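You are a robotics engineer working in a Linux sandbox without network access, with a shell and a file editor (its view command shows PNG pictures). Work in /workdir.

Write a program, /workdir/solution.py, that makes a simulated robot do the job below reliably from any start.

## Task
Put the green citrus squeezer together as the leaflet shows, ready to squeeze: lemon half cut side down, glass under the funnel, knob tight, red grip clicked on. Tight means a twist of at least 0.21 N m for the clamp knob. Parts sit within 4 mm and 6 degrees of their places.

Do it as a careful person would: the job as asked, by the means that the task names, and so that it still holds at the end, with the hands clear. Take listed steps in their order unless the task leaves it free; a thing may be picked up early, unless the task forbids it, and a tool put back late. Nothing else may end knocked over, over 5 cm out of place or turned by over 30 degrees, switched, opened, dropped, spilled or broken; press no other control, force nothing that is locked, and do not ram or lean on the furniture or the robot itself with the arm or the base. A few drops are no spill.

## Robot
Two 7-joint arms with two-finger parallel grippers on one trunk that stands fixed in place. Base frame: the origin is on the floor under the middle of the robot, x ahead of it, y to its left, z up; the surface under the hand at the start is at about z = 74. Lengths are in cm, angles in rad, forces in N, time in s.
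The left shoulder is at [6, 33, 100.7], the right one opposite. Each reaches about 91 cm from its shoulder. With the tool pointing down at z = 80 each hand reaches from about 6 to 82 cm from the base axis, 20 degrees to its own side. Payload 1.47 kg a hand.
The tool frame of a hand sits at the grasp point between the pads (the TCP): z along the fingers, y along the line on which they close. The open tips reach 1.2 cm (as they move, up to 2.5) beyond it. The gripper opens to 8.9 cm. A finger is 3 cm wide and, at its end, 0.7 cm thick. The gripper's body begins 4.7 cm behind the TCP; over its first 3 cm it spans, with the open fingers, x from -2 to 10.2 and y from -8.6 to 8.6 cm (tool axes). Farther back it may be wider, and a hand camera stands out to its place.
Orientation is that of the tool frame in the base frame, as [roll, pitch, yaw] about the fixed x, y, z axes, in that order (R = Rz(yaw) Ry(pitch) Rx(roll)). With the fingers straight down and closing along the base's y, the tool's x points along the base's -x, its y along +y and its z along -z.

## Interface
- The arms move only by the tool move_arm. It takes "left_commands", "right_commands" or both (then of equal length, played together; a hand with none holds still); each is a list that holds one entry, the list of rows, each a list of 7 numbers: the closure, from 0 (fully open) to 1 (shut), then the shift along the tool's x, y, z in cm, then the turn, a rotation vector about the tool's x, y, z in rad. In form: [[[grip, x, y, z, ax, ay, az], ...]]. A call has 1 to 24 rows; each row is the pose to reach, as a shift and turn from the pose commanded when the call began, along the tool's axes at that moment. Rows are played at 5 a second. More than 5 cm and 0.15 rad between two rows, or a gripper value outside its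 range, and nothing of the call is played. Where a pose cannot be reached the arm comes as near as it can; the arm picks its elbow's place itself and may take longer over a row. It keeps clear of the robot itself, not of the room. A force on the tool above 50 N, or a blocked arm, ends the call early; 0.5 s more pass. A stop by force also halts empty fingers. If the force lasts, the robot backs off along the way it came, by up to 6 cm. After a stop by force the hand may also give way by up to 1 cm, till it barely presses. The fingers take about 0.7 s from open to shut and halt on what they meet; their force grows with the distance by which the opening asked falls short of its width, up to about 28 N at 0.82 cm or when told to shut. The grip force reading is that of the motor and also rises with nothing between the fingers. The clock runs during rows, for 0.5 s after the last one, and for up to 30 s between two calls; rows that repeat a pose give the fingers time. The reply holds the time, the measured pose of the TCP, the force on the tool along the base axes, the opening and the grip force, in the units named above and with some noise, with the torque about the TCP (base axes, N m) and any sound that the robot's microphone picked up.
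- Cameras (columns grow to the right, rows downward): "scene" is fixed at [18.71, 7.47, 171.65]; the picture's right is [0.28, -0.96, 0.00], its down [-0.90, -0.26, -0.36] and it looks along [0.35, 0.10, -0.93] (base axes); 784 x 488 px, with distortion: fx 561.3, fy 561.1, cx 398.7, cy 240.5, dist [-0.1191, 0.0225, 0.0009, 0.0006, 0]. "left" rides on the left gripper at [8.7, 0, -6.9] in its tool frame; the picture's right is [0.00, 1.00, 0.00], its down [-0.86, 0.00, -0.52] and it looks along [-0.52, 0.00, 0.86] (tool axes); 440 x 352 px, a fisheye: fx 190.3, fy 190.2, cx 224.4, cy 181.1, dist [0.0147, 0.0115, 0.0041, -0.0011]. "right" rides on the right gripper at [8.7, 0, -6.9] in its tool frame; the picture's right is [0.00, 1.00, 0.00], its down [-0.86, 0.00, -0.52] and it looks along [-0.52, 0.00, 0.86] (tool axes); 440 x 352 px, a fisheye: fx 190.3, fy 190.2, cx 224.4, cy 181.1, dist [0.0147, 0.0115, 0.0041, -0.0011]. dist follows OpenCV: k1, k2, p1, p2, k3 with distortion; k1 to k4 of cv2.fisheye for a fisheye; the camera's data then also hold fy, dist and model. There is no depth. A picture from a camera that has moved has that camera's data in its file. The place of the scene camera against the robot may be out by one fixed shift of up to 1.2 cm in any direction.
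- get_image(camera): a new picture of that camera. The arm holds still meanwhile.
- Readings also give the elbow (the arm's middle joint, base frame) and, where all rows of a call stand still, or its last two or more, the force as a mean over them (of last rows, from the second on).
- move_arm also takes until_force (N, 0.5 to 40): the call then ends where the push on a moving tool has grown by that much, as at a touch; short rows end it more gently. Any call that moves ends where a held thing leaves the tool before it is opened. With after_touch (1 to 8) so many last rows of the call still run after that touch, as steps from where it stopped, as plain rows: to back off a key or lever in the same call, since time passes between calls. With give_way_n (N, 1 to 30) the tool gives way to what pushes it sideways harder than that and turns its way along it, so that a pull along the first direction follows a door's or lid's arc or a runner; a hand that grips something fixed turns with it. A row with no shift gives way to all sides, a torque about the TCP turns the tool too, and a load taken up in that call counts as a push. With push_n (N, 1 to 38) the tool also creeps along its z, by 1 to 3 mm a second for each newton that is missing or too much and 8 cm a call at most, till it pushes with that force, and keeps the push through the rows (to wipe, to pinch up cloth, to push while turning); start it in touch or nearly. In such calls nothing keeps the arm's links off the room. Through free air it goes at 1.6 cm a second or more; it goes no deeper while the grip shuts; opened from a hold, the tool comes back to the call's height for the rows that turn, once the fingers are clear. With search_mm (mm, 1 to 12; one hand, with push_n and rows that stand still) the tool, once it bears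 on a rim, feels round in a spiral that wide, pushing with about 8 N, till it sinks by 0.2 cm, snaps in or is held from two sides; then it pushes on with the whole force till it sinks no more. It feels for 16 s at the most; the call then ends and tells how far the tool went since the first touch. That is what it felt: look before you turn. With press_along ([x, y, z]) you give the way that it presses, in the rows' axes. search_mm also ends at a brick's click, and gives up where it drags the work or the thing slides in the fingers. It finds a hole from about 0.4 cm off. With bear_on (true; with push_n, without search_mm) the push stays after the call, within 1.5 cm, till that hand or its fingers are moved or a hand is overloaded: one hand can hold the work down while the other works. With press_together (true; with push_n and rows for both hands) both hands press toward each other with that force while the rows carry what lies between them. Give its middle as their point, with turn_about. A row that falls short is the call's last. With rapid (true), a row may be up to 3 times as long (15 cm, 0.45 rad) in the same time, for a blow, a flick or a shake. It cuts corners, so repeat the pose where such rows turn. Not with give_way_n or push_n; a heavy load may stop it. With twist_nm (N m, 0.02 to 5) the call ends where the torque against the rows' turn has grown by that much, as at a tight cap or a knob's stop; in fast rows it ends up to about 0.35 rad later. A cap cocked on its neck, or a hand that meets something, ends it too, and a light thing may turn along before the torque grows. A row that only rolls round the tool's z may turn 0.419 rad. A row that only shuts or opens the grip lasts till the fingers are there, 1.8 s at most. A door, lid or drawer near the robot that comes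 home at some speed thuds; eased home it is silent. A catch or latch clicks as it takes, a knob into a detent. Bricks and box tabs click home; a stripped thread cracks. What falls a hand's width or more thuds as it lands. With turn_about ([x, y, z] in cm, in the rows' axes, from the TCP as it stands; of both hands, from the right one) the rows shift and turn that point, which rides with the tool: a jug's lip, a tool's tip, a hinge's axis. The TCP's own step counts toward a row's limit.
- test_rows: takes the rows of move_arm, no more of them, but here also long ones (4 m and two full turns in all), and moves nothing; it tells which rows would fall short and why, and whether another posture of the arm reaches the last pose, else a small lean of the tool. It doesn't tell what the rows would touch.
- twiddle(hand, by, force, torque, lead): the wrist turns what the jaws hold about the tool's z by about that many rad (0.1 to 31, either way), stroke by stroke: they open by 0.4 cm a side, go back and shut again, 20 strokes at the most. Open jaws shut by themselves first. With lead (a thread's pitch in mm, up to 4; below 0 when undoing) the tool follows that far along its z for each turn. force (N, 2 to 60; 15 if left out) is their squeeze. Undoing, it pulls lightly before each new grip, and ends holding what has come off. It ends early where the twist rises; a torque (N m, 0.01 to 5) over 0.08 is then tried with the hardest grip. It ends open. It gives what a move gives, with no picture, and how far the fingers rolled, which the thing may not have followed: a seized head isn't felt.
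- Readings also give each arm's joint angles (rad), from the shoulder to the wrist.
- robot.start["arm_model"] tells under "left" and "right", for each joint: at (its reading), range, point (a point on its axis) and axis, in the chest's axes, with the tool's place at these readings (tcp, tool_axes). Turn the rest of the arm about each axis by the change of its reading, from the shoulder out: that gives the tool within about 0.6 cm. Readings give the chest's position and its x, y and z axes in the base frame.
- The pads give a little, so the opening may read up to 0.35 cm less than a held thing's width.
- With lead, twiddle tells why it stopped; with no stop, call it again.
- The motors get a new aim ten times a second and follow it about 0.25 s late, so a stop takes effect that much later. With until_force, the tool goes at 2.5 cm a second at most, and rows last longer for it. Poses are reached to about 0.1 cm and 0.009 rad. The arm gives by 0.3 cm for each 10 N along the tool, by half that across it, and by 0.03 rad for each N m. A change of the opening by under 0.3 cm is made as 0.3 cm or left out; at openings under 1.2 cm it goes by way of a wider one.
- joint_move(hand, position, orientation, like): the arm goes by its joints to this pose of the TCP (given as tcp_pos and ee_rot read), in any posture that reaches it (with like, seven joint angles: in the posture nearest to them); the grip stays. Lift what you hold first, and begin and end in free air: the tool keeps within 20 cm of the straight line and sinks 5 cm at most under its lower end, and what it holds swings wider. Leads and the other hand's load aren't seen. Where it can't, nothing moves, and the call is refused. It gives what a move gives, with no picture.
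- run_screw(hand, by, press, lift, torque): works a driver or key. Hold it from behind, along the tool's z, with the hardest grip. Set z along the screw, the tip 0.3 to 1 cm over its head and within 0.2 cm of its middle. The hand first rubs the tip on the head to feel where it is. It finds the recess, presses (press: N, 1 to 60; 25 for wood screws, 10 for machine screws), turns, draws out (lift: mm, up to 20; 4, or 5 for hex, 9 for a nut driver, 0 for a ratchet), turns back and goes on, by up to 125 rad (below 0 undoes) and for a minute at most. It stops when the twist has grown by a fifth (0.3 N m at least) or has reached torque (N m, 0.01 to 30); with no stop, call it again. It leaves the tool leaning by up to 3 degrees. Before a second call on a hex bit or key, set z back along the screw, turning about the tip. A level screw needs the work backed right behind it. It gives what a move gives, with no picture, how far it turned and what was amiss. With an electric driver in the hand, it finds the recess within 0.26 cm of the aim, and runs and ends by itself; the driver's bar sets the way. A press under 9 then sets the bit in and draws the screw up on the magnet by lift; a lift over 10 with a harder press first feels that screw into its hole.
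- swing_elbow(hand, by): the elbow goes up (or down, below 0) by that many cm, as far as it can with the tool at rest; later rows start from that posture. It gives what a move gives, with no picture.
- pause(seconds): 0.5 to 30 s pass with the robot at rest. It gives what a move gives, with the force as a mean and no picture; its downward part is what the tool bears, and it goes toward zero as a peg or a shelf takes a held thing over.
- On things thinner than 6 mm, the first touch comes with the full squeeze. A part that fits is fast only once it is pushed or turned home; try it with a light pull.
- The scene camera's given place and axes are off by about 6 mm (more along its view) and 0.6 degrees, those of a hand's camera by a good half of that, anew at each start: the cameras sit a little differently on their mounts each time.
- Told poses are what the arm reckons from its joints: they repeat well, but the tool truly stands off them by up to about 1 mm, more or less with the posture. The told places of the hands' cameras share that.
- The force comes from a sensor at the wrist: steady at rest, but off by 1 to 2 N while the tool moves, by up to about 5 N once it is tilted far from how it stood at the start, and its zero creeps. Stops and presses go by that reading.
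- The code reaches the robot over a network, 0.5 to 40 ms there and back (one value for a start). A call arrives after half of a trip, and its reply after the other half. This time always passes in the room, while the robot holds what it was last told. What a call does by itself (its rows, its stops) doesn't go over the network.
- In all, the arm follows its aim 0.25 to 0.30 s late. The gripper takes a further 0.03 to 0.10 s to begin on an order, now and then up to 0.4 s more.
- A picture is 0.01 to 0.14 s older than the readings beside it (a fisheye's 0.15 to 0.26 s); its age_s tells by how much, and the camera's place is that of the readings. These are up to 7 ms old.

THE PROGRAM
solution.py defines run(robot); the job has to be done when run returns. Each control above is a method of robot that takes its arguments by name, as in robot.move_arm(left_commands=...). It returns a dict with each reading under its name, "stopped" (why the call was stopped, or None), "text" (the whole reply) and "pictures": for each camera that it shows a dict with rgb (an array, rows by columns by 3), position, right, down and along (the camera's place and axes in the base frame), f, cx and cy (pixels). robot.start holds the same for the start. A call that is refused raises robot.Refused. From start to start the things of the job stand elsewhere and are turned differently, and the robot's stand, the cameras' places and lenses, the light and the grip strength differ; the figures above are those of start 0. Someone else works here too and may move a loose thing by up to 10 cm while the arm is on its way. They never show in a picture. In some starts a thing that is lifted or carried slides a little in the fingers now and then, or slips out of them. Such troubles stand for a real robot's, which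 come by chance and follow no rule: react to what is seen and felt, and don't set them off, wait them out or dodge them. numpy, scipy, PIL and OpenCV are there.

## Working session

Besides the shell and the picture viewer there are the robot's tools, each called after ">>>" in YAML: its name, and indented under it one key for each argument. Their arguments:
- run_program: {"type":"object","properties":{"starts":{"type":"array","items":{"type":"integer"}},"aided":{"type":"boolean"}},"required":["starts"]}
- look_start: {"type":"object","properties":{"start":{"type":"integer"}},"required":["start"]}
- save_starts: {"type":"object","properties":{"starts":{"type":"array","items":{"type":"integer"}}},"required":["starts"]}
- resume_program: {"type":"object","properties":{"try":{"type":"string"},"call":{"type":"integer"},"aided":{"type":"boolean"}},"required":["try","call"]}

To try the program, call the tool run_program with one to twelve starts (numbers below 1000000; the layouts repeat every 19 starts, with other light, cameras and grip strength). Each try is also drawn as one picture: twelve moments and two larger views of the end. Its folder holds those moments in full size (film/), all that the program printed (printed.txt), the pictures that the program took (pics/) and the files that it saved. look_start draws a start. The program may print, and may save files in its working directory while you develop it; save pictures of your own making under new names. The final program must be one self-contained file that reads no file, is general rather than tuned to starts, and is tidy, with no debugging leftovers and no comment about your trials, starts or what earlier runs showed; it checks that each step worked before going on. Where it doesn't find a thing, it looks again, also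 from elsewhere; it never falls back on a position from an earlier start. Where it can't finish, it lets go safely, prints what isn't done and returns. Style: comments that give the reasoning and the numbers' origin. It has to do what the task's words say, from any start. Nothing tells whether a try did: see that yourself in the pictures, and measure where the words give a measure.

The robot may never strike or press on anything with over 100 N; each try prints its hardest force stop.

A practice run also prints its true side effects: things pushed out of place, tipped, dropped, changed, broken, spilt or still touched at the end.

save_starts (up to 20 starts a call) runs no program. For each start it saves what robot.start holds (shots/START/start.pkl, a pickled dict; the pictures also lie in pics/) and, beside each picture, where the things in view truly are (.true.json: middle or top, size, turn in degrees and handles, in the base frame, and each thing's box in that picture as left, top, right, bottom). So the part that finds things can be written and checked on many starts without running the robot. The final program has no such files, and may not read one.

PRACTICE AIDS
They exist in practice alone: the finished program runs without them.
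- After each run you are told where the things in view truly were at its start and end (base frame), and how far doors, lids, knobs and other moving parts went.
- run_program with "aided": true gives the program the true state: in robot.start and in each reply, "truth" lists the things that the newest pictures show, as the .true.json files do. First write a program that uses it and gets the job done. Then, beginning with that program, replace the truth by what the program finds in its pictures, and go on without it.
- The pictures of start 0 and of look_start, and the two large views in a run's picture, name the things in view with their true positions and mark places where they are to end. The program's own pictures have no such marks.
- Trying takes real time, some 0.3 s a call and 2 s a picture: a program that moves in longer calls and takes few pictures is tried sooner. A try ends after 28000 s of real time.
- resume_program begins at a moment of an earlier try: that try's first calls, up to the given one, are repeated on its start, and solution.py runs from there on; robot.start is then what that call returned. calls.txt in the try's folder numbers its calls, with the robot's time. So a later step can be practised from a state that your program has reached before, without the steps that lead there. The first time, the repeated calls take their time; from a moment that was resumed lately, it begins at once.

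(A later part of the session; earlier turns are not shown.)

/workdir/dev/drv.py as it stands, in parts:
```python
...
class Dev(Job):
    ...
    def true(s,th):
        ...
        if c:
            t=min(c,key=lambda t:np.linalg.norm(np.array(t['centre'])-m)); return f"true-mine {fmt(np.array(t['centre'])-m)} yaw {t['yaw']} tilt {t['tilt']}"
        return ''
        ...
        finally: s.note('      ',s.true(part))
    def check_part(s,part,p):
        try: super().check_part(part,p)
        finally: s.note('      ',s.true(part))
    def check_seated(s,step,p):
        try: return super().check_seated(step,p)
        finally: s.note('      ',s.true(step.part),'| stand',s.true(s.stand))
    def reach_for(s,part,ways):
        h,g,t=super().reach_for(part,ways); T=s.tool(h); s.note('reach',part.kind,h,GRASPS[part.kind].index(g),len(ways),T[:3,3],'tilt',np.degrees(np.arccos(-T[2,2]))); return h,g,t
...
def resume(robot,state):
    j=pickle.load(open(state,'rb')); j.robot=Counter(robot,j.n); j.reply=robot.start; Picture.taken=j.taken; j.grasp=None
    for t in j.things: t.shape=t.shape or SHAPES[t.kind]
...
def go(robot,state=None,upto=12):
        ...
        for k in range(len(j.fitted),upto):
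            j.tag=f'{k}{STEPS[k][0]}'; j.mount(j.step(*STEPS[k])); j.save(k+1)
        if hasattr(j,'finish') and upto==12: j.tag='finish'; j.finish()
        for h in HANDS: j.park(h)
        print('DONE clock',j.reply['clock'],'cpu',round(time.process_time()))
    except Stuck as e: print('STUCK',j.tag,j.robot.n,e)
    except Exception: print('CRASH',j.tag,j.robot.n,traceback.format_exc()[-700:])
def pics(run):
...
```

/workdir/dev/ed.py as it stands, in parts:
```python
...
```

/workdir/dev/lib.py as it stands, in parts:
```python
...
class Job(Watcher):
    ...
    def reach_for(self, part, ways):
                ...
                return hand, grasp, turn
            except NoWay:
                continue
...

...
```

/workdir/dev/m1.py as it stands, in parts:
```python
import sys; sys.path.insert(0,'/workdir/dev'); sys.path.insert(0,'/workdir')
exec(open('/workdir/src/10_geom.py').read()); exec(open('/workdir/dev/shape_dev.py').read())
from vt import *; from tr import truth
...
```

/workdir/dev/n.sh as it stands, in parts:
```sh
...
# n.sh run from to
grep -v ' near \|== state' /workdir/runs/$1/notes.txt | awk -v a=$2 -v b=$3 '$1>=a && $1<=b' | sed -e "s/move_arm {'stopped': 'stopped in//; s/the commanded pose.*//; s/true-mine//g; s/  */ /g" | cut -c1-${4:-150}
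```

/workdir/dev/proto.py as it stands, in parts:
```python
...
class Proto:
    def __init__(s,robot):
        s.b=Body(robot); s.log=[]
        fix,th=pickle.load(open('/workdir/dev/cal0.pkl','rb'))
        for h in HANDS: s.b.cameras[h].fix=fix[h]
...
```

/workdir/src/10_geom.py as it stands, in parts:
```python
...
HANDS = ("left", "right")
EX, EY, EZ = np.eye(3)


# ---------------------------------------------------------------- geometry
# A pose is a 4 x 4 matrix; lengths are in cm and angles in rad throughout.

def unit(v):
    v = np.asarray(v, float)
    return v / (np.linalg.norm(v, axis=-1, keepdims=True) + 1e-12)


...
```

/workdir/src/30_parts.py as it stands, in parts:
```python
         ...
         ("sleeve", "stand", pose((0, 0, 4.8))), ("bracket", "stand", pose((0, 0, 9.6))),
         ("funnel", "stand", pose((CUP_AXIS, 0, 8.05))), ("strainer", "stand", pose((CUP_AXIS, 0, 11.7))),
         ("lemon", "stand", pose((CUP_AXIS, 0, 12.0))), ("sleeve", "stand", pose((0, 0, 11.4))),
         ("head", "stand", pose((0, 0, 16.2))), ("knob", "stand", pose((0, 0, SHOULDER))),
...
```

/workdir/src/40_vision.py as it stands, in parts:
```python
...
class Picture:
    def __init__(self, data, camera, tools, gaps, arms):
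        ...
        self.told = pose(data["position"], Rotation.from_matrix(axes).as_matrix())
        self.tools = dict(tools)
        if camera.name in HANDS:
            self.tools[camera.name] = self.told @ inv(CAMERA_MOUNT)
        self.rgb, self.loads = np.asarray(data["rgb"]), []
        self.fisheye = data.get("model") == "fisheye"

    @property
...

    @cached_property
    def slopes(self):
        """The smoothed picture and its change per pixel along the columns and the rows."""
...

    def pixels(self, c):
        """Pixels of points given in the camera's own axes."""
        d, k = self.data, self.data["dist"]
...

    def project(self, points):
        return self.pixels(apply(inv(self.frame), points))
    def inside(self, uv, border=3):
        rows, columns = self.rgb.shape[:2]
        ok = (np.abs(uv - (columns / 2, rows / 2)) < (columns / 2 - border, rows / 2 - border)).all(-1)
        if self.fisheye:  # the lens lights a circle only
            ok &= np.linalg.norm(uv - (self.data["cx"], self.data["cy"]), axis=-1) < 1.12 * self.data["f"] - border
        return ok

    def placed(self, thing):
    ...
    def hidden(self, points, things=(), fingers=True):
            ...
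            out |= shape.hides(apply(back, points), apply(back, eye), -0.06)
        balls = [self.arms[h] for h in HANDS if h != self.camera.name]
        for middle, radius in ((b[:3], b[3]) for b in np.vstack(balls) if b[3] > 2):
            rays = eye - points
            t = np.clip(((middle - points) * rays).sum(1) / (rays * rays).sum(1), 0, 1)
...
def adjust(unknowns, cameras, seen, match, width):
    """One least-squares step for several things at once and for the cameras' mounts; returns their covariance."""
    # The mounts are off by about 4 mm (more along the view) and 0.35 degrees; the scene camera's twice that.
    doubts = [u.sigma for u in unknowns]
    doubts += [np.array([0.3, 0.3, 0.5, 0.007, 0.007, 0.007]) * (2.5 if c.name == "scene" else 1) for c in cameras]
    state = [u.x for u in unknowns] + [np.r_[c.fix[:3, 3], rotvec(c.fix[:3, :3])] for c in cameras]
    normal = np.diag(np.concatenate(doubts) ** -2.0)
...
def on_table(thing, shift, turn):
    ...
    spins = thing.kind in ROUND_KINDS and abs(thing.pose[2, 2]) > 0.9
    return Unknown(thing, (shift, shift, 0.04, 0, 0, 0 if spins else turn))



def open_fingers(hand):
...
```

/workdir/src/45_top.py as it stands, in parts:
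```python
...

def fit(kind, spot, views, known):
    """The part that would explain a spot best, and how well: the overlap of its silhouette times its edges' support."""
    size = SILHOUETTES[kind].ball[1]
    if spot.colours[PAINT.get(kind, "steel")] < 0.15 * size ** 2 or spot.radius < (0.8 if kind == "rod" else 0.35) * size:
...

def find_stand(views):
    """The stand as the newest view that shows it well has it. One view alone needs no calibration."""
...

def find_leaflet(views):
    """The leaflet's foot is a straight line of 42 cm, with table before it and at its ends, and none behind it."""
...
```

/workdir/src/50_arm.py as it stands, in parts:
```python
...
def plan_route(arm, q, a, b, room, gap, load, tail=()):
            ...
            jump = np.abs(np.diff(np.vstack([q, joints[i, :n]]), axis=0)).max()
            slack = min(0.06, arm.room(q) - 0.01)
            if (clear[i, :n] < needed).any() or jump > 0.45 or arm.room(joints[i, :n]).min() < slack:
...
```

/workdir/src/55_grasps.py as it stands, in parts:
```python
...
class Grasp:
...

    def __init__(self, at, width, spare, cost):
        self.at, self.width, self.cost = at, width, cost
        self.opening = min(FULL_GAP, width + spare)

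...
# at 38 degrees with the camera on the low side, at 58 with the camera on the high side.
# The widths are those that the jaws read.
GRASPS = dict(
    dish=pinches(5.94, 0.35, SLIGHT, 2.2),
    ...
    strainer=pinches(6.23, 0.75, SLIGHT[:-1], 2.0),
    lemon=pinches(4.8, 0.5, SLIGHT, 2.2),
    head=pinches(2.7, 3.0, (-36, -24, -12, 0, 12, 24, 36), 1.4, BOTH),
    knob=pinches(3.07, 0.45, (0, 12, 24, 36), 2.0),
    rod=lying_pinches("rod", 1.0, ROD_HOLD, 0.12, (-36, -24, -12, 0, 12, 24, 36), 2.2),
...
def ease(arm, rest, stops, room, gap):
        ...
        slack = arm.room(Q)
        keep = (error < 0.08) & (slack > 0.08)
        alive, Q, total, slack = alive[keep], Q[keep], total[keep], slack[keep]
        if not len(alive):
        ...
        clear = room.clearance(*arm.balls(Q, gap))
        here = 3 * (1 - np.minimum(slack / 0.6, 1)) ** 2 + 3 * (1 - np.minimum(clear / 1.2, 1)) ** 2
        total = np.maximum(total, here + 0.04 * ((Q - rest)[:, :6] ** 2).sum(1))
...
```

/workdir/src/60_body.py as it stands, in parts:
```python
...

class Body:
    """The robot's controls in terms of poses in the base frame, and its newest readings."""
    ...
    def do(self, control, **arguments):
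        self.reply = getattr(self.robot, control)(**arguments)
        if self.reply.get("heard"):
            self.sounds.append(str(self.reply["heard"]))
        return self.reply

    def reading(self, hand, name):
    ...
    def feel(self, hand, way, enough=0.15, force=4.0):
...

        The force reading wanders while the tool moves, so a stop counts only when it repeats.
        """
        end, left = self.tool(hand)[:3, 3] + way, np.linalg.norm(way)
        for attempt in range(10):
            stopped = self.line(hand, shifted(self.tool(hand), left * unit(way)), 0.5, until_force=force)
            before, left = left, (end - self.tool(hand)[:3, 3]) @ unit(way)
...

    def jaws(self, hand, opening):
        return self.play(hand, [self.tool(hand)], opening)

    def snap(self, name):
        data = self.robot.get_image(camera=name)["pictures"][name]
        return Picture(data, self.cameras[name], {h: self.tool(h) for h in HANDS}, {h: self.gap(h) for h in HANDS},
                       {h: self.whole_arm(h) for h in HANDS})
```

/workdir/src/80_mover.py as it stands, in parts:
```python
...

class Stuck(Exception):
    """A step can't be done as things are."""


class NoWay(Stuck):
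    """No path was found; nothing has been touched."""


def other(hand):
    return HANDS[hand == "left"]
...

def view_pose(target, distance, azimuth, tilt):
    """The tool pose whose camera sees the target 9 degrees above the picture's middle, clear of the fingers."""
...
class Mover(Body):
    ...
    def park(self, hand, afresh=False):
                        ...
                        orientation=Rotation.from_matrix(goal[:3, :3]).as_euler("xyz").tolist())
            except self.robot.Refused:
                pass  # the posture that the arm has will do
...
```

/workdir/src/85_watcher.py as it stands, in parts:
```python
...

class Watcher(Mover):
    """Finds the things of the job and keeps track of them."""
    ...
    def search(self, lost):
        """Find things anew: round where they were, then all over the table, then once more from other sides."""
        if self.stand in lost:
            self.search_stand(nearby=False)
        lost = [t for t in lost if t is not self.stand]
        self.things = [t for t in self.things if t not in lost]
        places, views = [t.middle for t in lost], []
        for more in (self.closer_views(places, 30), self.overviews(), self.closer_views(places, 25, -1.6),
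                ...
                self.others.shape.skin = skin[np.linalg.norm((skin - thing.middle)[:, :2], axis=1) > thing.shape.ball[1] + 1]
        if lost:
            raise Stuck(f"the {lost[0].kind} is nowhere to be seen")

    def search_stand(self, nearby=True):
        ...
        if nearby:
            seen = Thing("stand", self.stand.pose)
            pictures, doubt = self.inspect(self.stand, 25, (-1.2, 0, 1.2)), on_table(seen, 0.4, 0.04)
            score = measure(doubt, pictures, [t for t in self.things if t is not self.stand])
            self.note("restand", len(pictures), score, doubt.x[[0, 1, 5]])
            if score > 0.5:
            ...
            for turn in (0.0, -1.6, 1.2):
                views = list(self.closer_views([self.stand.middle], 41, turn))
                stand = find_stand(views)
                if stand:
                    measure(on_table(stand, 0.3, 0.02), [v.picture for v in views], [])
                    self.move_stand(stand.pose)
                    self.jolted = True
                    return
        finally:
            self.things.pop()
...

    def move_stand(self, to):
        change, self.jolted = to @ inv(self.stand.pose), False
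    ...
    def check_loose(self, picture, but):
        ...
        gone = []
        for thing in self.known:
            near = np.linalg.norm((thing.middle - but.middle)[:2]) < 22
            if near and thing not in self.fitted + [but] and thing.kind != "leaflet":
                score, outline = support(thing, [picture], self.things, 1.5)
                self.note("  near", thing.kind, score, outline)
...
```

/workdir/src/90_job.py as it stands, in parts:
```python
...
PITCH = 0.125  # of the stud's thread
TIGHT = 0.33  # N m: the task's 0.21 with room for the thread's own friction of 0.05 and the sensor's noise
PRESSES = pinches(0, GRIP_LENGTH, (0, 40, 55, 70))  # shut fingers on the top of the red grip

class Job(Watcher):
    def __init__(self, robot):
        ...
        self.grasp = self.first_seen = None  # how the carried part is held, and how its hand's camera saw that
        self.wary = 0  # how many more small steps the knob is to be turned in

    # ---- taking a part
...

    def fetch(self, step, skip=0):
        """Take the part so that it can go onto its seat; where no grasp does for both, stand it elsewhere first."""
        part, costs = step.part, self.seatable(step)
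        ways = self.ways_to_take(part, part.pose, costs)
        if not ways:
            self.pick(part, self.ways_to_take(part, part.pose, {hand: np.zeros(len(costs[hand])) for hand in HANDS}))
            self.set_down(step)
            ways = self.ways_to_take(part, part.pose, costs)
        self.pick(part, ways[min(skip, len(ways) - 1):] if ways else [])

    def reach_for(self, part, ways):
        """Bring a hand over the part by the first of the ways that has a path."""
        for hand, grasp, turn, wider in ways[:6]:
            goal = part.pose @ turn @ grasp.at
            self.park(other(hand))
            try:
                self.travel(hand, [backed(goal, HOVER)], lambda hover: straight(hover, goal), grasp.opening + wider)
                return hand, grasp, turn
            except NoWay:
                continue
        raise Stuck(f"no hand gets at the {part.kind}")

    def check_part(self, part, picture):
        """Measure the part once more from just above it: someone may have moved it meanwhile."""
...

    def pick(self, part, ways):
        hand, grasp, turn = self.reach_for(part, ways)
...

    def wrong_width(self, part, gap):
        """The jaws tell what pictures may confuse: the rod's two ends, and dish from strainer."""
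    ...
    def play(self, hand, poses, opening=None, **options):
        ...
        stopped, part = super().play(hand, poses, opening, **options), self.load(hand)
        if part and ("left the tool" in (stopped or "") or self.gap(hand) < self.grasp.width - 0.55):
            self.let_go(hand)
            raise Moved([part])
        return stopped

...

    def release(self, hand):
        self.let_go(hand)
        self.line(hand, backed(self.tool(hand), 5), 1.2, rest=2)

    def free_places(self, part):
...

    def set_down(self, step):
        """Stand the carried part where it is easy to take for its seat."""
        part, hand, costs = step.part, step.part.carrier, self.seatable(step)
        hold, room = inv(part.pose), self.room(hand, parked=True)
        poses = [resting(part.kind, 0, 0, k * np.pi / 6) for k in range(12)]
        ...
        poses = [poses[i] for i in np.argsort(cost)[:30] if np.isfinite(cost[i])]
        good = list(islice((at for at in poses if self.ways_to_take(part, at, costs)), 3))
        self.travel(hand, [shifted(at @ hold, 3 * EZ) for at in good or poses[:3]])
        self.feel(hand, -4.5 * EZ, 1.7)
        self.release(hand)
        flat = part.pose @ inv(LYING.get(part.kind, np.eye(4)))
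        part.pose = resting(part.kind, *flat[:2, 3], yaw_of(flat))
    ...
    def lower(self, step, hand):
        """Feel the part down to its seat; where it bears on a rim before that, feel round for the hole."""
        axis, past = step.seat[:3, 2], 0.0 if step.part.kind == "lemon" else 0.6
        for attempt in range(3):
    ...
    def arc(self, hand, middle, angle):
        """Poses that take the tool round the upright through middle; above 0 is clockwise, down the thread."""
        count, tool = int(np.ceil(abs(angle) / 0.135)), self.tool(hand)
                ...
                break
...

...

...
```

```bash
cd /workdir && grep -h 'closed lemon' runs/02[456]*/notes.txt | awk '{printf "%s/%s ", $6,$7}'; echo; grep -h 'reach lemon' runs/02[456]*/notes.txt | awk '{printf "%s ", $NF}'; echo; grep -h ' host ' runs/026*/notes.txt | cut -c17-100; grep -h "left the tool" runs/02*/notes.txt | cut -c1-330; cat runs/026_start38/printed.txt | head; python3 - <<'E'
import pickle
s=pickle.load(open('/workdir/runs/026_start38/start.pkl','rb')); print(list(s))
E
```

```text
4.44/15.00 4.52/2.20 4.37/22.00 4.55/3.10 4.56/2.60 4.51/2.40 4.52/2.70 4.53/2.80 4.52/2.80 4.51/4.40 4.49/2.40 4.44/0.00 
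7.91 8.31 7.91 8.09 8.02 8.42 8.02 8.08 7.91 8.20 8.02 8.14 
 host head 2 0.57 [-0.04 0.03 0.01 | 0.4 0.2 -0.8]
 host rod 2 0.63 [-0.00 -0.05 0.06 | 1.9 -0.1 -0.4]
 host head 2 0.55 [-0.02 0.07 0.03 | 0.1 0.5 -0.1]
 host rod 2 0.59 [-0.06 -0.04 0.01 | 1.7 -0.8 7.9]
 host head 2 0.43 [-0.10 0.03 0.04 | -0.2 0.4 0.1]
 host rod 2 0.59 [0.02 0.01 -0.02 | 1.7 0.1 -3.9]
 host head 2 0.53 [-0.08 0.10 0.00 | 0.1 0.3 0.1]
 host rod 2 0.57 [0.01 0.08 -0.18 | 0.9 1.9 0.2]
 host rod 2 0.55 [-0.09 0.02 0.00 | -0.4 -0.0 -1.0]
 host head 2 0.48 [-0.00 0.10 0.09 | 0.1 0.3 -0.3]
 host rod 2 0.59 [-0.02 -0.02 0.06 | 1.2 -0.2 -6.0]
 host head 2 0.57 [-0.07 0.05 0.13 | 0.0 -0.3 -1.7]
 host rod 2 0.66 [0.07 -0.09 -0.18 | 1.2 0.1 -4.0]
 183 p47     389      >> move_arm {'stopped': 'stopped in row 1 (left hand): the held thing left the tool; the commanded pose is now the measured one', 'stopped in row 1 (left hand)': 'the held thing left the tool; the commanded pose is now the measured one'}
 550 p87    1040      >> move_arm {'stopped': 'stopped in row 4 (right hand): the held thing left the tool; the commanded pose is now the measured one', 'stopped in row 4 (right hand)': 'the held thing left the tool; the commanded pose is now the measured one'}
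  80 p23     225      >> move_arm {'stopped': 'stopped in row 5 (left hand): the held thing left the tool; the commanded pose is now the measured one', 'stopped in row 5 (left hand)': 'the held thing left the tool; the commanded pose is now the measured one'}
 190 p51     400      >> move_arm {'stopped': 'stopped in row 1 (left hand): the held thing left the tool; the commanded pose is now the measured one', 'stopped in row 1 (left hand)': 'the held thing left the tool; the commanded pose is now the measured one'}
 204 p57     551      >> move_arm {'stopped': 'stopped in row 11 (left hand): the held thing left the tool; the commanded pose is now the measured one', 'heard': 'thud', 'stopped in row 11 (left hand)': 'the held thing left the tool; the commanded pose is now the measured one'}
81 1glass the glass not where expected None []
138 3bracket
191 6lemon the lemon not where expected None []
DONE clock 899.4 cpu 74
['stopped', 'text', 'clock', 'left_tcp_pos', 'left_ee_rot', 'left_contact_force', 'left_moment', 'left_finger_gap', 'left_gripper_force', 'left_joint angles', 'left_elbow', 'right_tcp_pos', 'right_ee_rot', 'right_contact_force', 'right_moment', 'right_finger_gap', 'right_gripper_force', 'right_joint angles', 'right_elbow', 'chest position', 'chest axes', 'truth', 'arm_model']
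```

```bash
cd /workdir && grep -l "left the tool" runs/02*/notes.txt; for f in $(grep -l "left the tool" runs/02*/notes.txt); do echo $f; grep -v ' near ' $f | grep -B4 -A5 "left the tool" | sed -e "s/move_arm {'stopped': 'stopped in//; s/the commanded pose.*//; s/true-mine//g; s/  */ /g" | cut -c1-110; done
```

```text
runs/025_start0/notes.txt
runs/025_start2/notes.txt
runs/026_start38/notes.txt
runs/026_start45/notes.txt
runs/025_start0/notes.txt
 177 p46 382 reach lemon left 3 32 [46.45 -10.99 83.51] tilt 7.91
 178 p47 382 hover lemon 0.65 [-0.05 0.21 0.01 | -0.0 0.0 -0.0]
 178 p47 382 [0.02 -0.12 0.04] yaw 104.0 tilt 0
 182 p47 388 closed lemon 4.44 15.00
 183 p47 389 >> row 1 (left hand): the held thing left the tool; 
 184 p48 389 first [0.04 -0.01 -0.06 | -0.1 -0.2 0.0]
 186 p49 390 hold 0.56 0.77 [0.34 -0.01 -0.27 | 0.0 -7.5 0.0] 0.28
 186 p49 390 [-0.25 -0.07 -0.33] yaw 104.0 tilt 0
 188 p50 395 hold 0.67 0.79 [0.08 -0.00 -0.09 | -0.0 1.9 -0.0] 0.20
 188 p50 395 [-0.31 -0.22 -0.40] yaw 106.0 tilt 8
runs/025_start2/notes.txt
 545 p85 1035 closed grip 2.39 27.60
 547 p86 1036 first [-0.02 0.01 0.06 | -0.0 1.5 -0.2]
 549 p87 1038 hold 0.68 0.71 [-0.05 -0.01 0.08 | 0.0 0.5 -0.2] 0.06
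 549 p87 1038 [-0.07 0.18 0.11] yaw 2.0 tilt 90
 550 p87 1040 >> row 4 (right hand): the held thing left the tool; 
 551 p87 1041 TROUBLE the right hand met something on its way None []
 552 p87 1043 TROUBLE the grip not where expected None []
 558 p89 1059 reach grip right 3 8 [61.72 5.94 83.28] tilt 0.33
 559 p90 1059 hover grip 0.65 [0.03 0.03 0.19 | -0.4 -0.0 0.0]
 559 p90 1059 [0.05 -0.15 0.02] yaw 7.0 tilt 90
runs/026_start38/notes.txt
 72 p21 217 reach glass left 2 19 [38.95 44.64 86.51] tilt 0.21
 73 p22 217 hover glass 0.48 [0.12 0.13 -0.01 | -0.0 -0.0 0.0]
 73 p22 217 [-0.20 -0.18 -0.07] yaw 64.0 tilt 0
 77 p22 223 closed glass 5.11 27.60
 80 p23 225 >> row 5 (left hand): the held thing left the tool; 
 81 p23 226 TROUBLE the glass not where expected None []
 87 p25 242 reach glass left 2 20 [38.29 44.56 86.47] tilt 0.03
 88 p26 242 hover glass 0.49 [0.14 0.13 -0.01 | 0.0 -0.0 -0.0]
 88 p26 242 [-0.17 -0.24 -0.01] yaw 68.0 tilt 0
 92 p26 248 closed glass 5.03 27.70
--
 184 p50 393 reach lemon left 3 32 [46.45 -10.90 83.49] tilt 7.91
 185 p51 393 hover lemon 0.63 [-0.16 -0.04 0.01 | -0.0 0.0 0.0]
 185 p51 393 [0.07 0.00 0.03] yaw 104.0 tilt 0
 189 p51 399 closed lemon 4.37 22.00
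 190 p51 400 >> row 1 (left hand): the held thing left the tool; 
 191 p51 401 TROUBLE the lemon not where expected None []
 202 p53 436 reach lemon left 3 32 [46.22 -9.90 83.41] tilt 8.09
 203 p54 436 hover lemon 0.62 [-0.16 0.02 0.01 | 0.0 0.0 0.0]
 203 p54 436 [0.03 -0.01 0.05] yaw 106.0 tilt 0
 207 p54 441 closed lemon 4.55 3.10
runs/026_start45/notes.txt
 195 p55 540 [0.09 0.05 0.13] yaw 89.0 tilt 0
 199 p55 546 closed funnel 6.96 27.90
 203 p57 548 hold 113.50 114.56 [0.01 0.00 -0.01 | 0.0 0.2 -0.0] [0.02 0.00 -0.01]
 203 p57 548 [0.07 -0.01 0.10] yaw 89.0 tilt 0
 204 p57 551 >> row 11 (left hand): the held thing left the tool; 
 205 p57 552 TROUBLE the funnel not where expected None ['thud']
 258 p79 682 TROUBLE the funnel is nowhere to be seen None ['thud']
 261 p79 699 reach funnel left 2 13 [47.03 28.52 113.46] tilt 0.18
 262 p80 699 hover funnel 0.12 [0.42 0.19 -0.00 | -0.0 0.0 -0.0]
 262 p80 699 [-1.83 0.53 -27.21] yaw 85.0 tilt 53
```

```bash
cd /workdir && cat > /tmp/e1.py <<'E'
import sys; sys.path.insert(0,'/workdir/dev')
from ed import edit
edit('src/40_vision.py',[
('''        self.tools = dict(tools)
        if camera.name in HANDS:
            self.tools[camera.name] = self.told @ inv(CAMERA_MOUNT)
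        self.rgb, self.loads = np.asarray(data["rgb"]), []
        self.fisheye = data.get("model") == "fisheye"
''','''        self.tools = {**tools, camera.name: self.told @ inv(CAMERA_MOUNT)}
        self.rgb, self.loads = np.asarray(data["rgb"]), []
'''),
(('''        """Pixels of points given in the camera's own axes."""''','''    def project('''),
'''        """Pixels of points given in the camera's own axes, by OpenCV's fisheye model."""
        d, r = self.data, np.hypot(c[..., 0], c[..., 1]) + 1e-9
        t = np.arctan2(r, c[..., 2])
        scale = t * np.polyval([*d["dist"][3::-1], 1], np.minimum(t * t, 2)) / r
        return np.stack([d["f"] * c[..., 0] * scale + d["cx"], d["fy"] * c[..., 1] * scale + d["cy"]], -1)

'''),
('''        ok = (np.abs(uv - (columns / 2, rows / 2)) < (columns / 2 - border, rows / 2 - border)).all(-1)
        if self.fisheye:  # the lens lights a circle only
            ok &= np.linalg.norm(uv - (self.data["cx"], self.data["cy"]), axis=-1) < 1.12 * self.data["f"] - border
        return ok
''','''        framed = (np.abs(uv - (columns / 2, rows / 2)) < (columns / 2 - border, rows / 2 - border)).all(-1)
        radius = np.linalg.norm(uv - (self.data["cx"], self.data["cy"]), axis=-1)
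        return framed & (radius < 1.12 * self.data["f"] - border)  # the lens lights a circle only
'''),
('''        balls = [self.arms[h] for h in HANDS if h != self.camera.name]
        for middle, radius in ((b[:3], b[3]) for b in np.vstack(balls) if b[3] > 2):
''','''        for middle, radius in ((b[:3], b[3]) for b in self.arms[other(self.camera.name)] if b[3] > 2):
'''),
('''    # The mounts are off by about 4 mm (more along the view) and 0.35 degrees; the scene camera's twice that.
    doubts = [u.sigma for u in unknowns]
    doubts += [np.array([0.3, 0.3, 0.5, 0.007, 0.007, 0.007]) * (2.5 if c.name == "scene" else 1) for c in cameras]
''','''    # The mounts are told to be off by about 3 mm (more along the view) and 0.35 degrees.
    doubts = [u.sigma for u in unknowns] + [np.array([0.3, 0.3, 0.5, 0.007, 0.007, 0.007])] * len(cameras)
'''),
('''    return Unknown(thing, (shift, shift, 0.04, 0, 0, 0 if spins else turn))


''','''    return Unknown(thing, (shift, shift, 0.04, 0, 0, 0 if spins else turn))

'''),
])
edit('src/10_geom.py',[('''EX, EY, EZ = np.eye(3)
''','''EX, EY, EZ = np.eye(3)


def other(hand):
    return HANDS[hand == "left"]


def side(hand):
    return 1 if hand == "left" else -1
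''')])
edit('src/80_mover.py',[
(('class Stuck(','def view_pose'),''),
])
edit('src/60_body.py',[
('''class Body:''','''class Stuck(Exception):
    """A step can't be done as things are."""


class NoWay(Stuck):
    """No path was found; nothing has been touched."""


class Body:'''),
('''        self.reply = getattr(self.robot, control)(**arguments)
''','''        try:
            self.reply = getattr(self.robot, control)(**arguments)
        except self.robot.Refused as refusal:
            raise NoWay(f"{control} was refused: {refusal}") from None
'''),
('''        The force reading wanders while the tool moves, so a stop counts only when it repeats.
''','''        A stop takes effect a row late: rows of 2.5 mm keep what that adds under 20 N. The force
        reading wanders while the tool moves, so a stop counts only when it repeats.
'''),
('left * unit(way)), 0.5, until_force','left * unit(way)), 0.25, until_force'),
('''    def jaws(self, hand, opening):
        return self.play(hand, [self.tool(hand)], opening)
''','''    def jaws(self, hand, opening):
        return self.play(hand, [self.tool(hand)], opening)

    def stand_still(self, hand):
        """Two rows at rest: the forces are then given as a mean, and a picture shows the tool where it is."""
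        return self.play(hand, [self.tool(hand)] * 2)
'''),
])
edit('src/80_mover.py',[('except self.robot.Refused:','except NoWay:')])
edit('src/20_shape.py',[('''    @cached_property
    def ball(self):''','''    def covered_by(self, parts):
        """A copy whose edges are also hidden by other shapes, given with their poses in this one's frame."""
        copy = Shape(self.step)
        copy.points, copy.tangents, copy.weights, copy.smooth = self.points, self.tangents, self.weights, self.smooth
        for shape, at in [(self, np.eye(4))] + parts:
            copy.at(at).skin = np.vstack([copy.skin, apply(at, shape.skin)])
            for planes, bore in shape.solids:
                copy.solid(planes, bore)
        return copy

    @cached_property
    def ball(self):''')])
edit('src/55_grasps.py',[
('''    def __init__(self, at, width, spare, cost):
        self.at, self.width, self.cost = at, width, cost
''','''    def __init__(self, at, width, spare, cost):
        self.at, self.width, self.cost = at, width, cost
'''),
('''    lemon=pinches(4.8, 0.5, SLIGHT, 2.2),
    head=pinches(2.7, 3.0, (-36, -24, -12, 0, 12, 24, 36), 1.4, BOTH),
''','''    lemon=pinches(4.52, 0.5, SLIGHT, 2.5) + pinches(3.85, 1.55, (0, 12, 24), 2.0, cost=5),
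    head=pinches(2.7, 3.0, range(-36, 37, 6), 1.4, BOTH),
'''),
('''# The widths are those that the jaws read.
''','''# The lemon is taken low, where it is steep; high only to get it out of the strainer again.
# The widths are those that the jaws read.
'''),
('''        keep = (error < 0.08) & (slack > 0.08)
''','''        keep = (error < 0.08) & (slack > 0.05)
'''),
('''        here = 3 * (1 - np.minimum(slack / 0.6, 1)) ** 2 +''','''        here = 3 * (1 - np.minimum(slack / 0.6, 1)) ** 2 + 3 * (slack < 0.09) +'''),
])
edit('src/50_arm.py',[('slack = min(0.06, arm.room(q) - 0.01)','slack = min(0.045, arm.room(q) - 0.01)')])
edit('src/30_parts.py',[('("strainer", "stand", pose((CUP_AXIS, 0, 11.7))),','("strainer", "funnel", pose((0, 0, 3.65))),'),
('("funnel", "stand", pose((CUP_AXIS, 0, 8.05)))','("funnel", "stand", pose((CUP_AXIS, 0, 8.0)))'),
('("lemon", "stand", pose((CUP_AXIS, 0, 12.0)))','("lemon", "strainer", pose((0, 0, 0.3)))')])
E
python3 /tmp/e1.py; grep -n "3 \* (slack" src/55_grasps.py; grep -n "def test_rows\|test_rows" -r src | head
```

```text
121:        here = 3 * (1 - np.minimum(slack / 0.6, 1)) ** 2 + 3 * (slack < 0.09) + 3 * (1 - np.minimum(clear / 1.2, 1)) ** 2
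```

```bash
cd /workdir && cat > /tmp/e2.py <<'E'
import sys; sys.path.insert(0,'/workdir/dev')
from ed import edit
edit('src/30_parts.py',[('("lemon", "strainer", pose((0, 0, 0.3)))','("lemon", "stand", pose((CUP_AXIS, 0, 11.95)))')])
edit('src/55_grasps.py',[('''        here = 3 * (1 - np.minimum(slack / 0.6, 1)) ** 2 + 3 * (slack < 0.09) + 3 * (1 - np.minimum(clear / 1.2, 1)) ** 2
''','''        here = 3 * ((1 - np.minimum(slack / 0.6, 1)) ** 2 + (slack < 0.09) + (1 - np.minimum(clear / 1.2, 1)) ** 2)
''')])
edit('src/45_top.py',[
('''def fit(kind, spot, views, known):
    """The part that would explain a spot best, and how well: the overlap of its silhouette times its edges' support."""
''','''def fit(kind, spot, views, known):
    """The part that would explain a spot best, and how well: the overlap of its silhouette times its edges' support."""
'''),
(('def find_stand(views):','def find_leaflet'),'''def find_stand(views, shape=SHAPES["stand"]):
    """The stand as the newest view that shows it well has it. One view alone needs no calibration.

    Parts on the stand cover half its green foot, so the colour only proposes places and the edges decide.
    """
    for view in views[::-1]:
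        found = [(0.0, None)]
        for spot in (s for s in spots([view], []) if s.colours["green"] > 25):
            poses, step = placings("stand", spot)
            rough = sorted((likeness("stand", at, [view], 8) for at in poses), key=lambda r: -r[0])
            for _, at in rough[:8]:
                stand = Thing("stand", at, shape=shape)
                for shift, turn in ((0.8, step / 3), (0.3, step / 8)):
                    edges = measure(on_table(stand, shift, turn), [view.picture], [])
                if likeness("stand", stand.pose, [view], 0.25)[0] > 0.7 * rough[0][0] > 0.15:
                    found.append((edges, stand))
        score, stand = max(found, key=lambda f: f[0])
        if score > 0.48:
            return Thing("stand", stand.pose)
    return None


'''),
])
edit('src/85_watcher.py',[
('''class Watcher(Mover):''','''class Nudged(Stuck):
    """The stand is a few mm from where it was measured."""


class Watcher(Mover):'''),
('''        lost = [t for t in lost if t is not self.stand]
        self.things = [t for t in self.things if t not in lost]
''','''        lost = [t for t in lost if t is not self.stand]
        self.things = [t for t in self.things if t not in lost and t is not self.others] + [self.others]
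'''),
('''        if lost:
            raise Stuck(f"the {lost[0].kind} is nowhere to be seen")
''','''        return not lost
'''),
('''        """Find things anew: round where they were, then all over the table, then once more from other sides."""
''','''        """Find things anew: round where they were, then all over the table, then once more from other sides.

        What isn't found is forgotten; returns whether all were found.
        """
'''),
('''                views = list(self.closer_views([self.stand.middle], 41, turn))
                stand = find_stand(views)
                if stand:
                    measure(on_table(stand, 0.3, 0.02), [v.picture for v in views], [])
''','''                stand = find_stand(list(self.closer_views([self.stand.middle], 41, turn)), self.built().shape)
                if stand:
'''),
('''            seen = Thing("stand", self.stand.pose)
            pictures, doubt = self.inspect(self.stand, 25, (-1.2, 0, 1.2)), on_table(seen, 0.4, 0.04)
            score = measure(doubt, pictures, [t for t in self.things if t is not self.stand])
''','''            seen = self.built()
            pictures, doubt = self.inspect(self.stand, 25, (-1.2, 0, 1.2)), on_table(seen, 0.4, 0.04)
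            score = measure(doubt, pictures, self.loose)
'''),
('''    def move_stand(self, to):''','''    def built(self):
        """The stand with what the fitted parts hide of it."""
        parts = [(t.shape, inv(self.stand.pose) @ t.pose) for t in self.fitted]
        return Thing("stand", self.stand.pose, shape=self.stand.shape.covered_by(parts))

    @property
    def loose(self):
        return [t for t in self.known if t is not self.stand and t not in self.fitted]

    def move_stand(self, to):'''),
('''            self.jolted = True
            raise Moved([])
''','''            self.jolted = True
            raise Nudged("the stand has been nudged")
'''),
('''        for thing in self.known:
            near = np.linalg.norm((thing.middle - but.middle)[:2]) < 22
            if near and thing not in self.fitted + [but] and thing.kind != "leaflet":
''','''        for thing in self.loose + [self.stand]:
            if np.linalg.norm((thing.middle - but.middle)[:2]) < 22 and thing is not but and thing.kind != "leaflet":
'''),
])
edit('src/90_job.py',[
('''        self.wary = 0  # how many more small steps the knob is to be turned in
''','''        self.wary = self.strained = 0  # how many more small steps the knob gets, and how many it has resisted
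        self.tight = False
        self.reseated = []
'''),
(('    def fetch(self, step, skip=0):','    def check_part('),'''    def fetch(self, step, skip=0):
        """Take the part so that it can go onto its seat; where no grasp does for both, stand it elsewhere first."""
        part, costs = step.part, self.seatable(step)
        try:
            self.pick(part, self.ways_to_take(part, part.pose, costs), skip)
        except NoWay:
            self.pick(part, self.ways_to_take(part, part.pose, {hand: np.zeros(len(costs[hand])) for hand in HANDS}), skip)
            self.set_down(part, costs)
            self.pick(part, self.ways_to_take(part, part.pose, costs))

    def reach_for(self, part, ways):
        """Bring a hand over the part by the first of the ways that has a path."""
        for hand, grasp, turn, wider in ways[:8]:
            goal = part.pose @ turn @ grasp.at
            self.park(other(hand))
            try:
                self.travel(hand, [backed(goal, HOVER)], lambda hover: straight(hover, goal), grasp.opening + wider)
                return hand, grasp, turn
            except NoWay:
                continue
        raise NoWay(f"no hand gets at the {part.kind}")

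'''),
(('    def pick(self, part, ways):','    def wrong_width('),'''    def pick(self, part, ways, skip=0):
        """Take the part off its rest; after a failure the best ways are skipped, so that it isn't just repeated."""
        hand, grasp, turn = self.reach_for(part, ways[skip:] + ways[:skip])
        picture, hover = self.snap(hand), self.tool(hand)
        self.check_part(part, picture)
        self.check_loose(picture, part)
        goal = part.pose @ turn @ grasp.at
        self.line(hand, backed(goal, HOVER - 1))
        if self.feel(hand, goal[:3, 3] - self.tool(hand)[:3, 3], force=6) > 0.4:
            self.line(hand, hover, 1.2)
            raise Moved([part])
        self.line(hand, goal)
        if not self.close_on(hand, part, grasp):
            gap = self.gap(hand)
            self.jaws(hand, grasp.opening)
            self.line(hand, hover, 1.2)
            self.wrong_width(part, gap)
        # The jaws have centred the part between them; across that it stayed where it was measured.
        lift = 6 if part.middle[2] > TABLE + 8 else 4  # the funnel's spout has to clear the bracket
        held = inv(self.tool(hand)) @ part.pose @ turn
        part.pose, part.carrier, self.grasp = shifted(held, -(held @ grasp.at)[1, 3] * EY), hand, grasp
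        self.stand_still(hand)
        self.first_seen = self.seen_in_hand(part, part.pose, self.snap(hand), (0.1, 0.05, 0.1, 0.01, 0.02, 0.01))
        self.carry(hand, lift * EZ)
        self.check_hold(part, self.snap(hand))

    def close_on(self, hand, part, grasp):
        """Shut the jaws on the part; returns whether they then hold something of its width."""
        if part.kind == "lemon":
            # It is soft, so it is met slowly and gets about 6 N: the jaws press with 24 N for each cm.
            for opening in (grasp.width + 0.45, grasp.width + 0.1, grasp.width - 0.26):
                self.jaws(hand, opening)
            self.stand_still(hand)
        else:
            self.jaws(hand, 0)
        self.note("closed", part.kind, self.gap(hand), self.reading(hand, "gripper_force"))
        tolerance = 0.17 if part.kind == "dish" else 0.3  # the strainer is 0.3 cm wider
        return abs(self.gap(hand) - grasp.width) < tolerance and self.reading(hand, "gripper_force") > 2

'''),
('''        if part and ("left the tool" in (stopped or "") or self.gap(hand) < self.grasp.width - 0.55):
''','''        if part and (self.gap(hand) < self.grasp.width - 0.55 or self.reading(hand, "gripper_force") < 0.5):
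'''),
('''    def set_down(self, step):
        """Stand the carried part where it is easy to take for its seat."""
        part, hand, costs = step.part, step.part.carrier, self.seatable(step)
        hold, room''','''    def set_down(self, part, costs=None):
        """Stand the carried part on the table: where it is easy to take for its seat, if the costs of that are given."""
        hand = part.carrier
        hold, room'''),
('if self.ways_to_take(part, at, costs)), 3))','if costs and self.ways_to_take(part, at, costs)), 3))'),
('0.0 if step.part.kind == "lemon" else 0.6','0.0 if step.part.kind == "lemon" else 0.45'),
(('    def stroke(self','    def click('),'''    def stroke(self, hand, knob, middle):
        """Take the knob and turn it as far as the wrist goes; returns the angle, and whether the knob seems tight.

        The stop by twist overshoots and turns back, so it only serves to tell that the knob has come down: from there
        it goes by 0.08 rad (0.07 N m) at a time, and the twist is read at rest. The hand then also bears down with
        some 6 N, as the stand's own weight hardly keeps it from turning along.
        """
        idle, unloaded = self.twist(hand), self.reading(hand, "contact_force")[2]
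        self.jaws(hand, 0)
        start, room, turned = self.tool(hand), self.free_arc(hand, knob, middle, 1), 0.0
        for _ in range(80):
            if room - turned < 0.1:
                break
            if self.wary:
                light = self.reading(hand, "contact_force")[2] - unloaded < 5 and self.tool(hand)[2, 3] > start[2, 3] - 0.2
                self.play(hand, [shifted(self.arc(hand, middle, 0.08)[0], -0.1 * light * EZ)])
            elif self.play(hand, self.arc(hand, middle, room - turned), twist_nm=0.12):
                self.wary = 8
            self.stand_still(hand)
            turned, twist = wrap(-yaw_of(self.tool(hand) @ inv(start)) - room / 2) + room / 2, self.twist(hand) - idle
            self.wary, self.strained = 8 if twist > 0.1 else max(self.wary - 1, 0), self.strained + (twist > ENOUGH)
            self.note("   twist", turned, twist, self.gap(hand), self.wary, self.reading(hand, "contact_force"))
            if twist > TIGHT or (twist > ENOUGH and self.strained > 4):
                return turned, True
        return turned, False

    def screw(self, knob, hand, height):
        """Turn the knob down in strokes, taking it anew by its flats; the stud has about six turns of thread."""
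        first, middle = self.tool(hand), knob.pose[:3, 3]
        self.wary = self.strained = turned = wrist = 0
        self.stand_still(hand)
        while turned < 60:
            self.note("stroke", turned, self.gap(hand), self.tool(hand)[2, 3] - first[2, 3], self.reading(hand, "contact_force"))
            angle, tight = self.stroke(hand, knob, middle)
            twist = self.twist(hand)
            self.jaws(hand, KNOB_OPENING)
            self.stand_still(hand)
            self.note("   opened", twist - self.twist(hand))
            if tight and twist - self.twist(hand) > ENOUGH - 0.03:  # the twist was the knob's: it went with the grip
                return True
            back = np.floor(self.free_arc(hand, knob, middle, -1) / (np.pi / 4)) * np.pi / 4
            if not back and angle < 0.1:
                break
            # Each stroke starts on the circle of the first, or the arm's small errors would add up and drag the stand.
            turned, wrist = turned + max(angle, 0.1), wrist + angle - back
            goal = shifted(turned_about(first, middle, -wrist * EZ), -min(height, PITCH * turned / (2 * np.pi)) * EZ)
            self.play(hand, self.arc(hand, middle, -back)[:-1] + [goal])
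            self.line(hand, goal, rest=2)
        return False

'''),
('''        count, tool = int(np.ceil(abs(angle) / 0.135)), self.tool(hand)
''','''        count, tool = max(1, int(np.ceil(abs(angle) / 0.135))), self.tool(hand)
'''),
('room.clearance(*arm.balls(Q, 4.3))[0]','room.clearance(*arm.balls(Q, KNOB_OPENING))[0]'),
('''TIGHT = 0.33  # N m: the task's 0.21 with room for the thread's own friction of 0.05 and the sensor's noise
''','''ENOUGH, TIGHT = 0.27, 0.33  # N m: the task's 0.21 plus the thread's own friction, and that plus the sensor's noise
KNOB_OPENING = 4.3  # half a cm clear of its corners
'''),
(('    def check_seated(',None),'''    # ---- checking it

    def seen_on_seat(self, part, pictures):
        """The fitted part as the pictures have it, their support for that, and its shift and lean from its place."""
        seen, sunk = Thing(part.kind, part.pose), part.kind in ("funnel", "strainer")
        lean = 0.07 if sunk else 0.01  # only these two can jam askew
        doubt = Unknown(seen, (0.25, 0.25, 0.12, lean, lean, 0.04))
        score = measure(doubt, pictures, [t for t in self.things if t is not part])
        shift, lean = np.linalg.norm(doubt.x[:3]), angle_between(seen.pose[:3, 2], EZ) * sunk
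        self.note("seated", len(pictures), score, doubt.x[:3], np.degrees(lean))
        return seen, score, shift, lean

    def check_seated(self, part, hand):
        """Look at the part where it was let go: from the hand, and from two sides more where that leaves a doubt."""
        pictures = [self.snap(hand)]
        _, score, shift, lean = self.seen_on_seat(part, pictures)
        if score > 0.42 and shift < 0.3 and lean < 0.075 and part.kind not in ("strainer", "lemon"):
            return
        seen, score, shift, lean = self.seen_on_seat(part, pictures + self.inspect(part))
        if score < 0.28:
            self.fitted.remove(part)
            if self.search([part]):
                raise Stuck(f"the {part.kind} has fallen off")
            self.fitted.append(part)  # it is nowhere else, and it was felt to go home
            self.things.append(part)
        elif part.kind in CUPS and (shift > 0.36 or lean > 0.09) and self.reseated.count(part) < 2:
            # The limits are 4 mm and 6 degrees; the bracket itself droops by 2.
            self.fitted.remove(part)
            self.reseated.append(part)
            part.pose = seen.pose
            raise Stuck(f"the {part.kind} sits askew")

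    def measure_host(self, host):
        """Funnel, head and rod have play in their seats: measure them as they have come to sit."""
        sigma = dict(funnel=(0.15, 0.15, 0.1, 0.025, 0.025, 0), head=(0.1, 0.1, 0.05, 0.01, 0.01, 0.06),
                     rod=(0.1, 0.1, 0.1, 0.04, 0.04, 0.3))[host.kind]
        seen, pictures = Thing(host.kind, host.pose), self.inspect(host)
        score = measure(Unknown(seen, sigma, host.pose.copy()), pictures, [t for t in self.things if t is not host])
        self.note("host", host.kind, len(pictures), score, inv(host.pose) @ seen.pose)
        if pictures and score < 0.3:
            self.search_stand()
        elif pictures:
            host.pose = seen.pose

    # ---- step by step

    def next_step(self):
        """The leaflet's next step, with the part of its kind that is in hand or else nearest to the stand."""
        kind, host, place = STEPS[len(self.fitted)]
        if not any(t.kind == kind for t in self.loose) and not self.search([Thing(kind, self.stand.pose)]):
            raise Stuck(f"the {kind} is nowhere to be seen")
        part = min((t for t in self.loose if t.kind == kind),
                   key=lambda t: (t.carrier is None, np.linalg.norm(t.middle - self.stand.middle)))
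        return Step(part, next(t for t in [self.stand] + self.fitted if t.kind == host), place)

    def mount(self, step, attempt):
        part = step.part
        if self.jolted:
            self.search_stand()
        if part.carrier is None:
            if step.host is not self.stand:
                self.measure_host(step.host)
            self.fetch(step, attempt // 2)
        hand, turn = part.carrier, self.insert(step)
        height, self.sounds = self.height(step), []
        self.let_go(hand)
        self.fitted.append(part)
        if part.kind == "knob":
            self.tight = self.screw(part, hand, height)
        part.pose = step.seat @ turn
        self.back_off(hand)
        self.check_seated(part, hand)

    def recover(self, trouble):
        """Make the state known again before a step is tried anew."""
        if isinstance(trouble, Moved):
            self.search(trouble.things)
        elif not isinstance(trouble, Nudged):
            for part in [t for t in self.loose if t.carrier]:
                self.set_down(part, self.seatable(self.next_step()))

    def insist(self, action, attempts=10):
        """Try an action, given the attempt's number, until it works."""
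        trouble = None
        for attempt in range(attempts):
            try:
                if trouble:
                    self.recover(trouble)
                return action(attempt)
            except Stuck as error:
                trouble = error
                self.note("TROUBLE", str(error), self.reply["stopped"], self.sounds)
        raise trouble

    def advance(self):
        done = len(self.fitted)
        self.insist(lambda attempt: len(self.fitted) > done or self.mount(self.next_step(), attempt))

    def assemble(self):
        self.survey()
        while len(self.fitted) < len(STEPS):
            self.advance()
        self.insist(lambda _: self.clicked or self.click(self.fitted[-1]), 3)

    def withdraw(self):
        """Put down what a hand still holds, and take both hands away."""
        for hand in sorted(HANDS, key=lambda h: self.tool(h)[2, 3]):
            try:
                if self.load(hand):
                    self.set_down(self.load(hand))
                self.park(hand)
            except Stuck:
                if self.load(hand):
                    self.feel(hand, (TABLE - self.tool(hand)[2, 3]) * EZ)
                    self.let_go(hand)
                self.rise()

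    def undone(self):
        left = [f"{kind} not fitted" for kind, _, _ in STEPS[len(self.fitted):]]
        return left + ["knob not tight"] * (not self.tight) + ["grip not clicked on"] * (len(left) > 0 or not self.clicked)


def run(robot):
    job = Job(robot)
    try:
        job.assemble()
    except Stuck as trouble:
        print(f"Stopped: {trouble}.")
    finally:
        job.withdraw()
    print("Not done: " + ", ".join(job.undone()) if job.undone() else "The squeezer is ready.")
'''),
('''    def release(self, hand):
        self.let_go(hand)
        self.line(hand, backed(self.tool(hand), 5), 1.2, rest=2)
''','''    def back_off(self, hand):
        self.line(hand, backed(self.tool(hand), 5), 1.2, rest=2)
'''),
('''        self.release(hand)
        flat =''','''        self.let_go(hand)
        self.back_off(hand)
        flat ='''),
('''    def click(self, grip, hand):''','''    def click(self, grip):'''),
('''        axis, hands = grip.pose[:3, 2], (hand, other(hand))
        for hand in hands:
''','''        axis = grip.pose[:3, 2]
        for hand in sorted(HANDS, key=lambda h: np.linalg.norm(self.tool(h)[:3, 3] - grip.middle)):
'''),
('''PRESSES =''','''CUPS = ("dish", "glass", "funnel", "strainer", "lemon")  # these sit loosely, and can be taken out again
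PRESSES ='''),
])
edit('dev/drv.py',[
('''    def check_seated(s,step,p):
        try: return super().check_seated(step,p)
        finally: s.note('      ',s.true(step.part),'| stand',s.true(s.stand))
''','''    def check_seated(s,part,h):
        try: return super().check_seated(part,h)
        finally: s.note('      ',s.true(part),'| stand',s.true(s.stand))
'''),
('''j.mount(j.step(*STEPS[k])); j.save(k+1)
        if hasattr(j,'finish') and upto==12: j.tag='finish'; j.finish()
        for h in HANDS: j.park(h)
        print('DONE clock',j.reply['clock'],'cpu',round(time.process_time()))
    except Stuck as e: print('STUCK',j.tag,j.robot.n,e)
''','''j.advance(); j.save(k+1)
        if upto==12: j.tag='click'; j.insist(lambda _: j.clicked or j.click(j.fitted[-1]), 3)
        j.withdraw()
        print('DONE' if not j.undone() else j.undone()[:2],j.reply['clock'],'cpu',round(time.process_time()))
    except Stuck as e: print('STUCK',j.tag,j.robot.n,e); j.withdraw()
'''),
("j.grasp=None","j.grasp=None; j.__dict__.setdefault('reseated',[]); j.__dict__.setdefault('tight',False)"),
])
E
python3 /tmp/e2.py && dev/mk.sh && cd dev && python -c "import drv"
```

```text
(no output)
```

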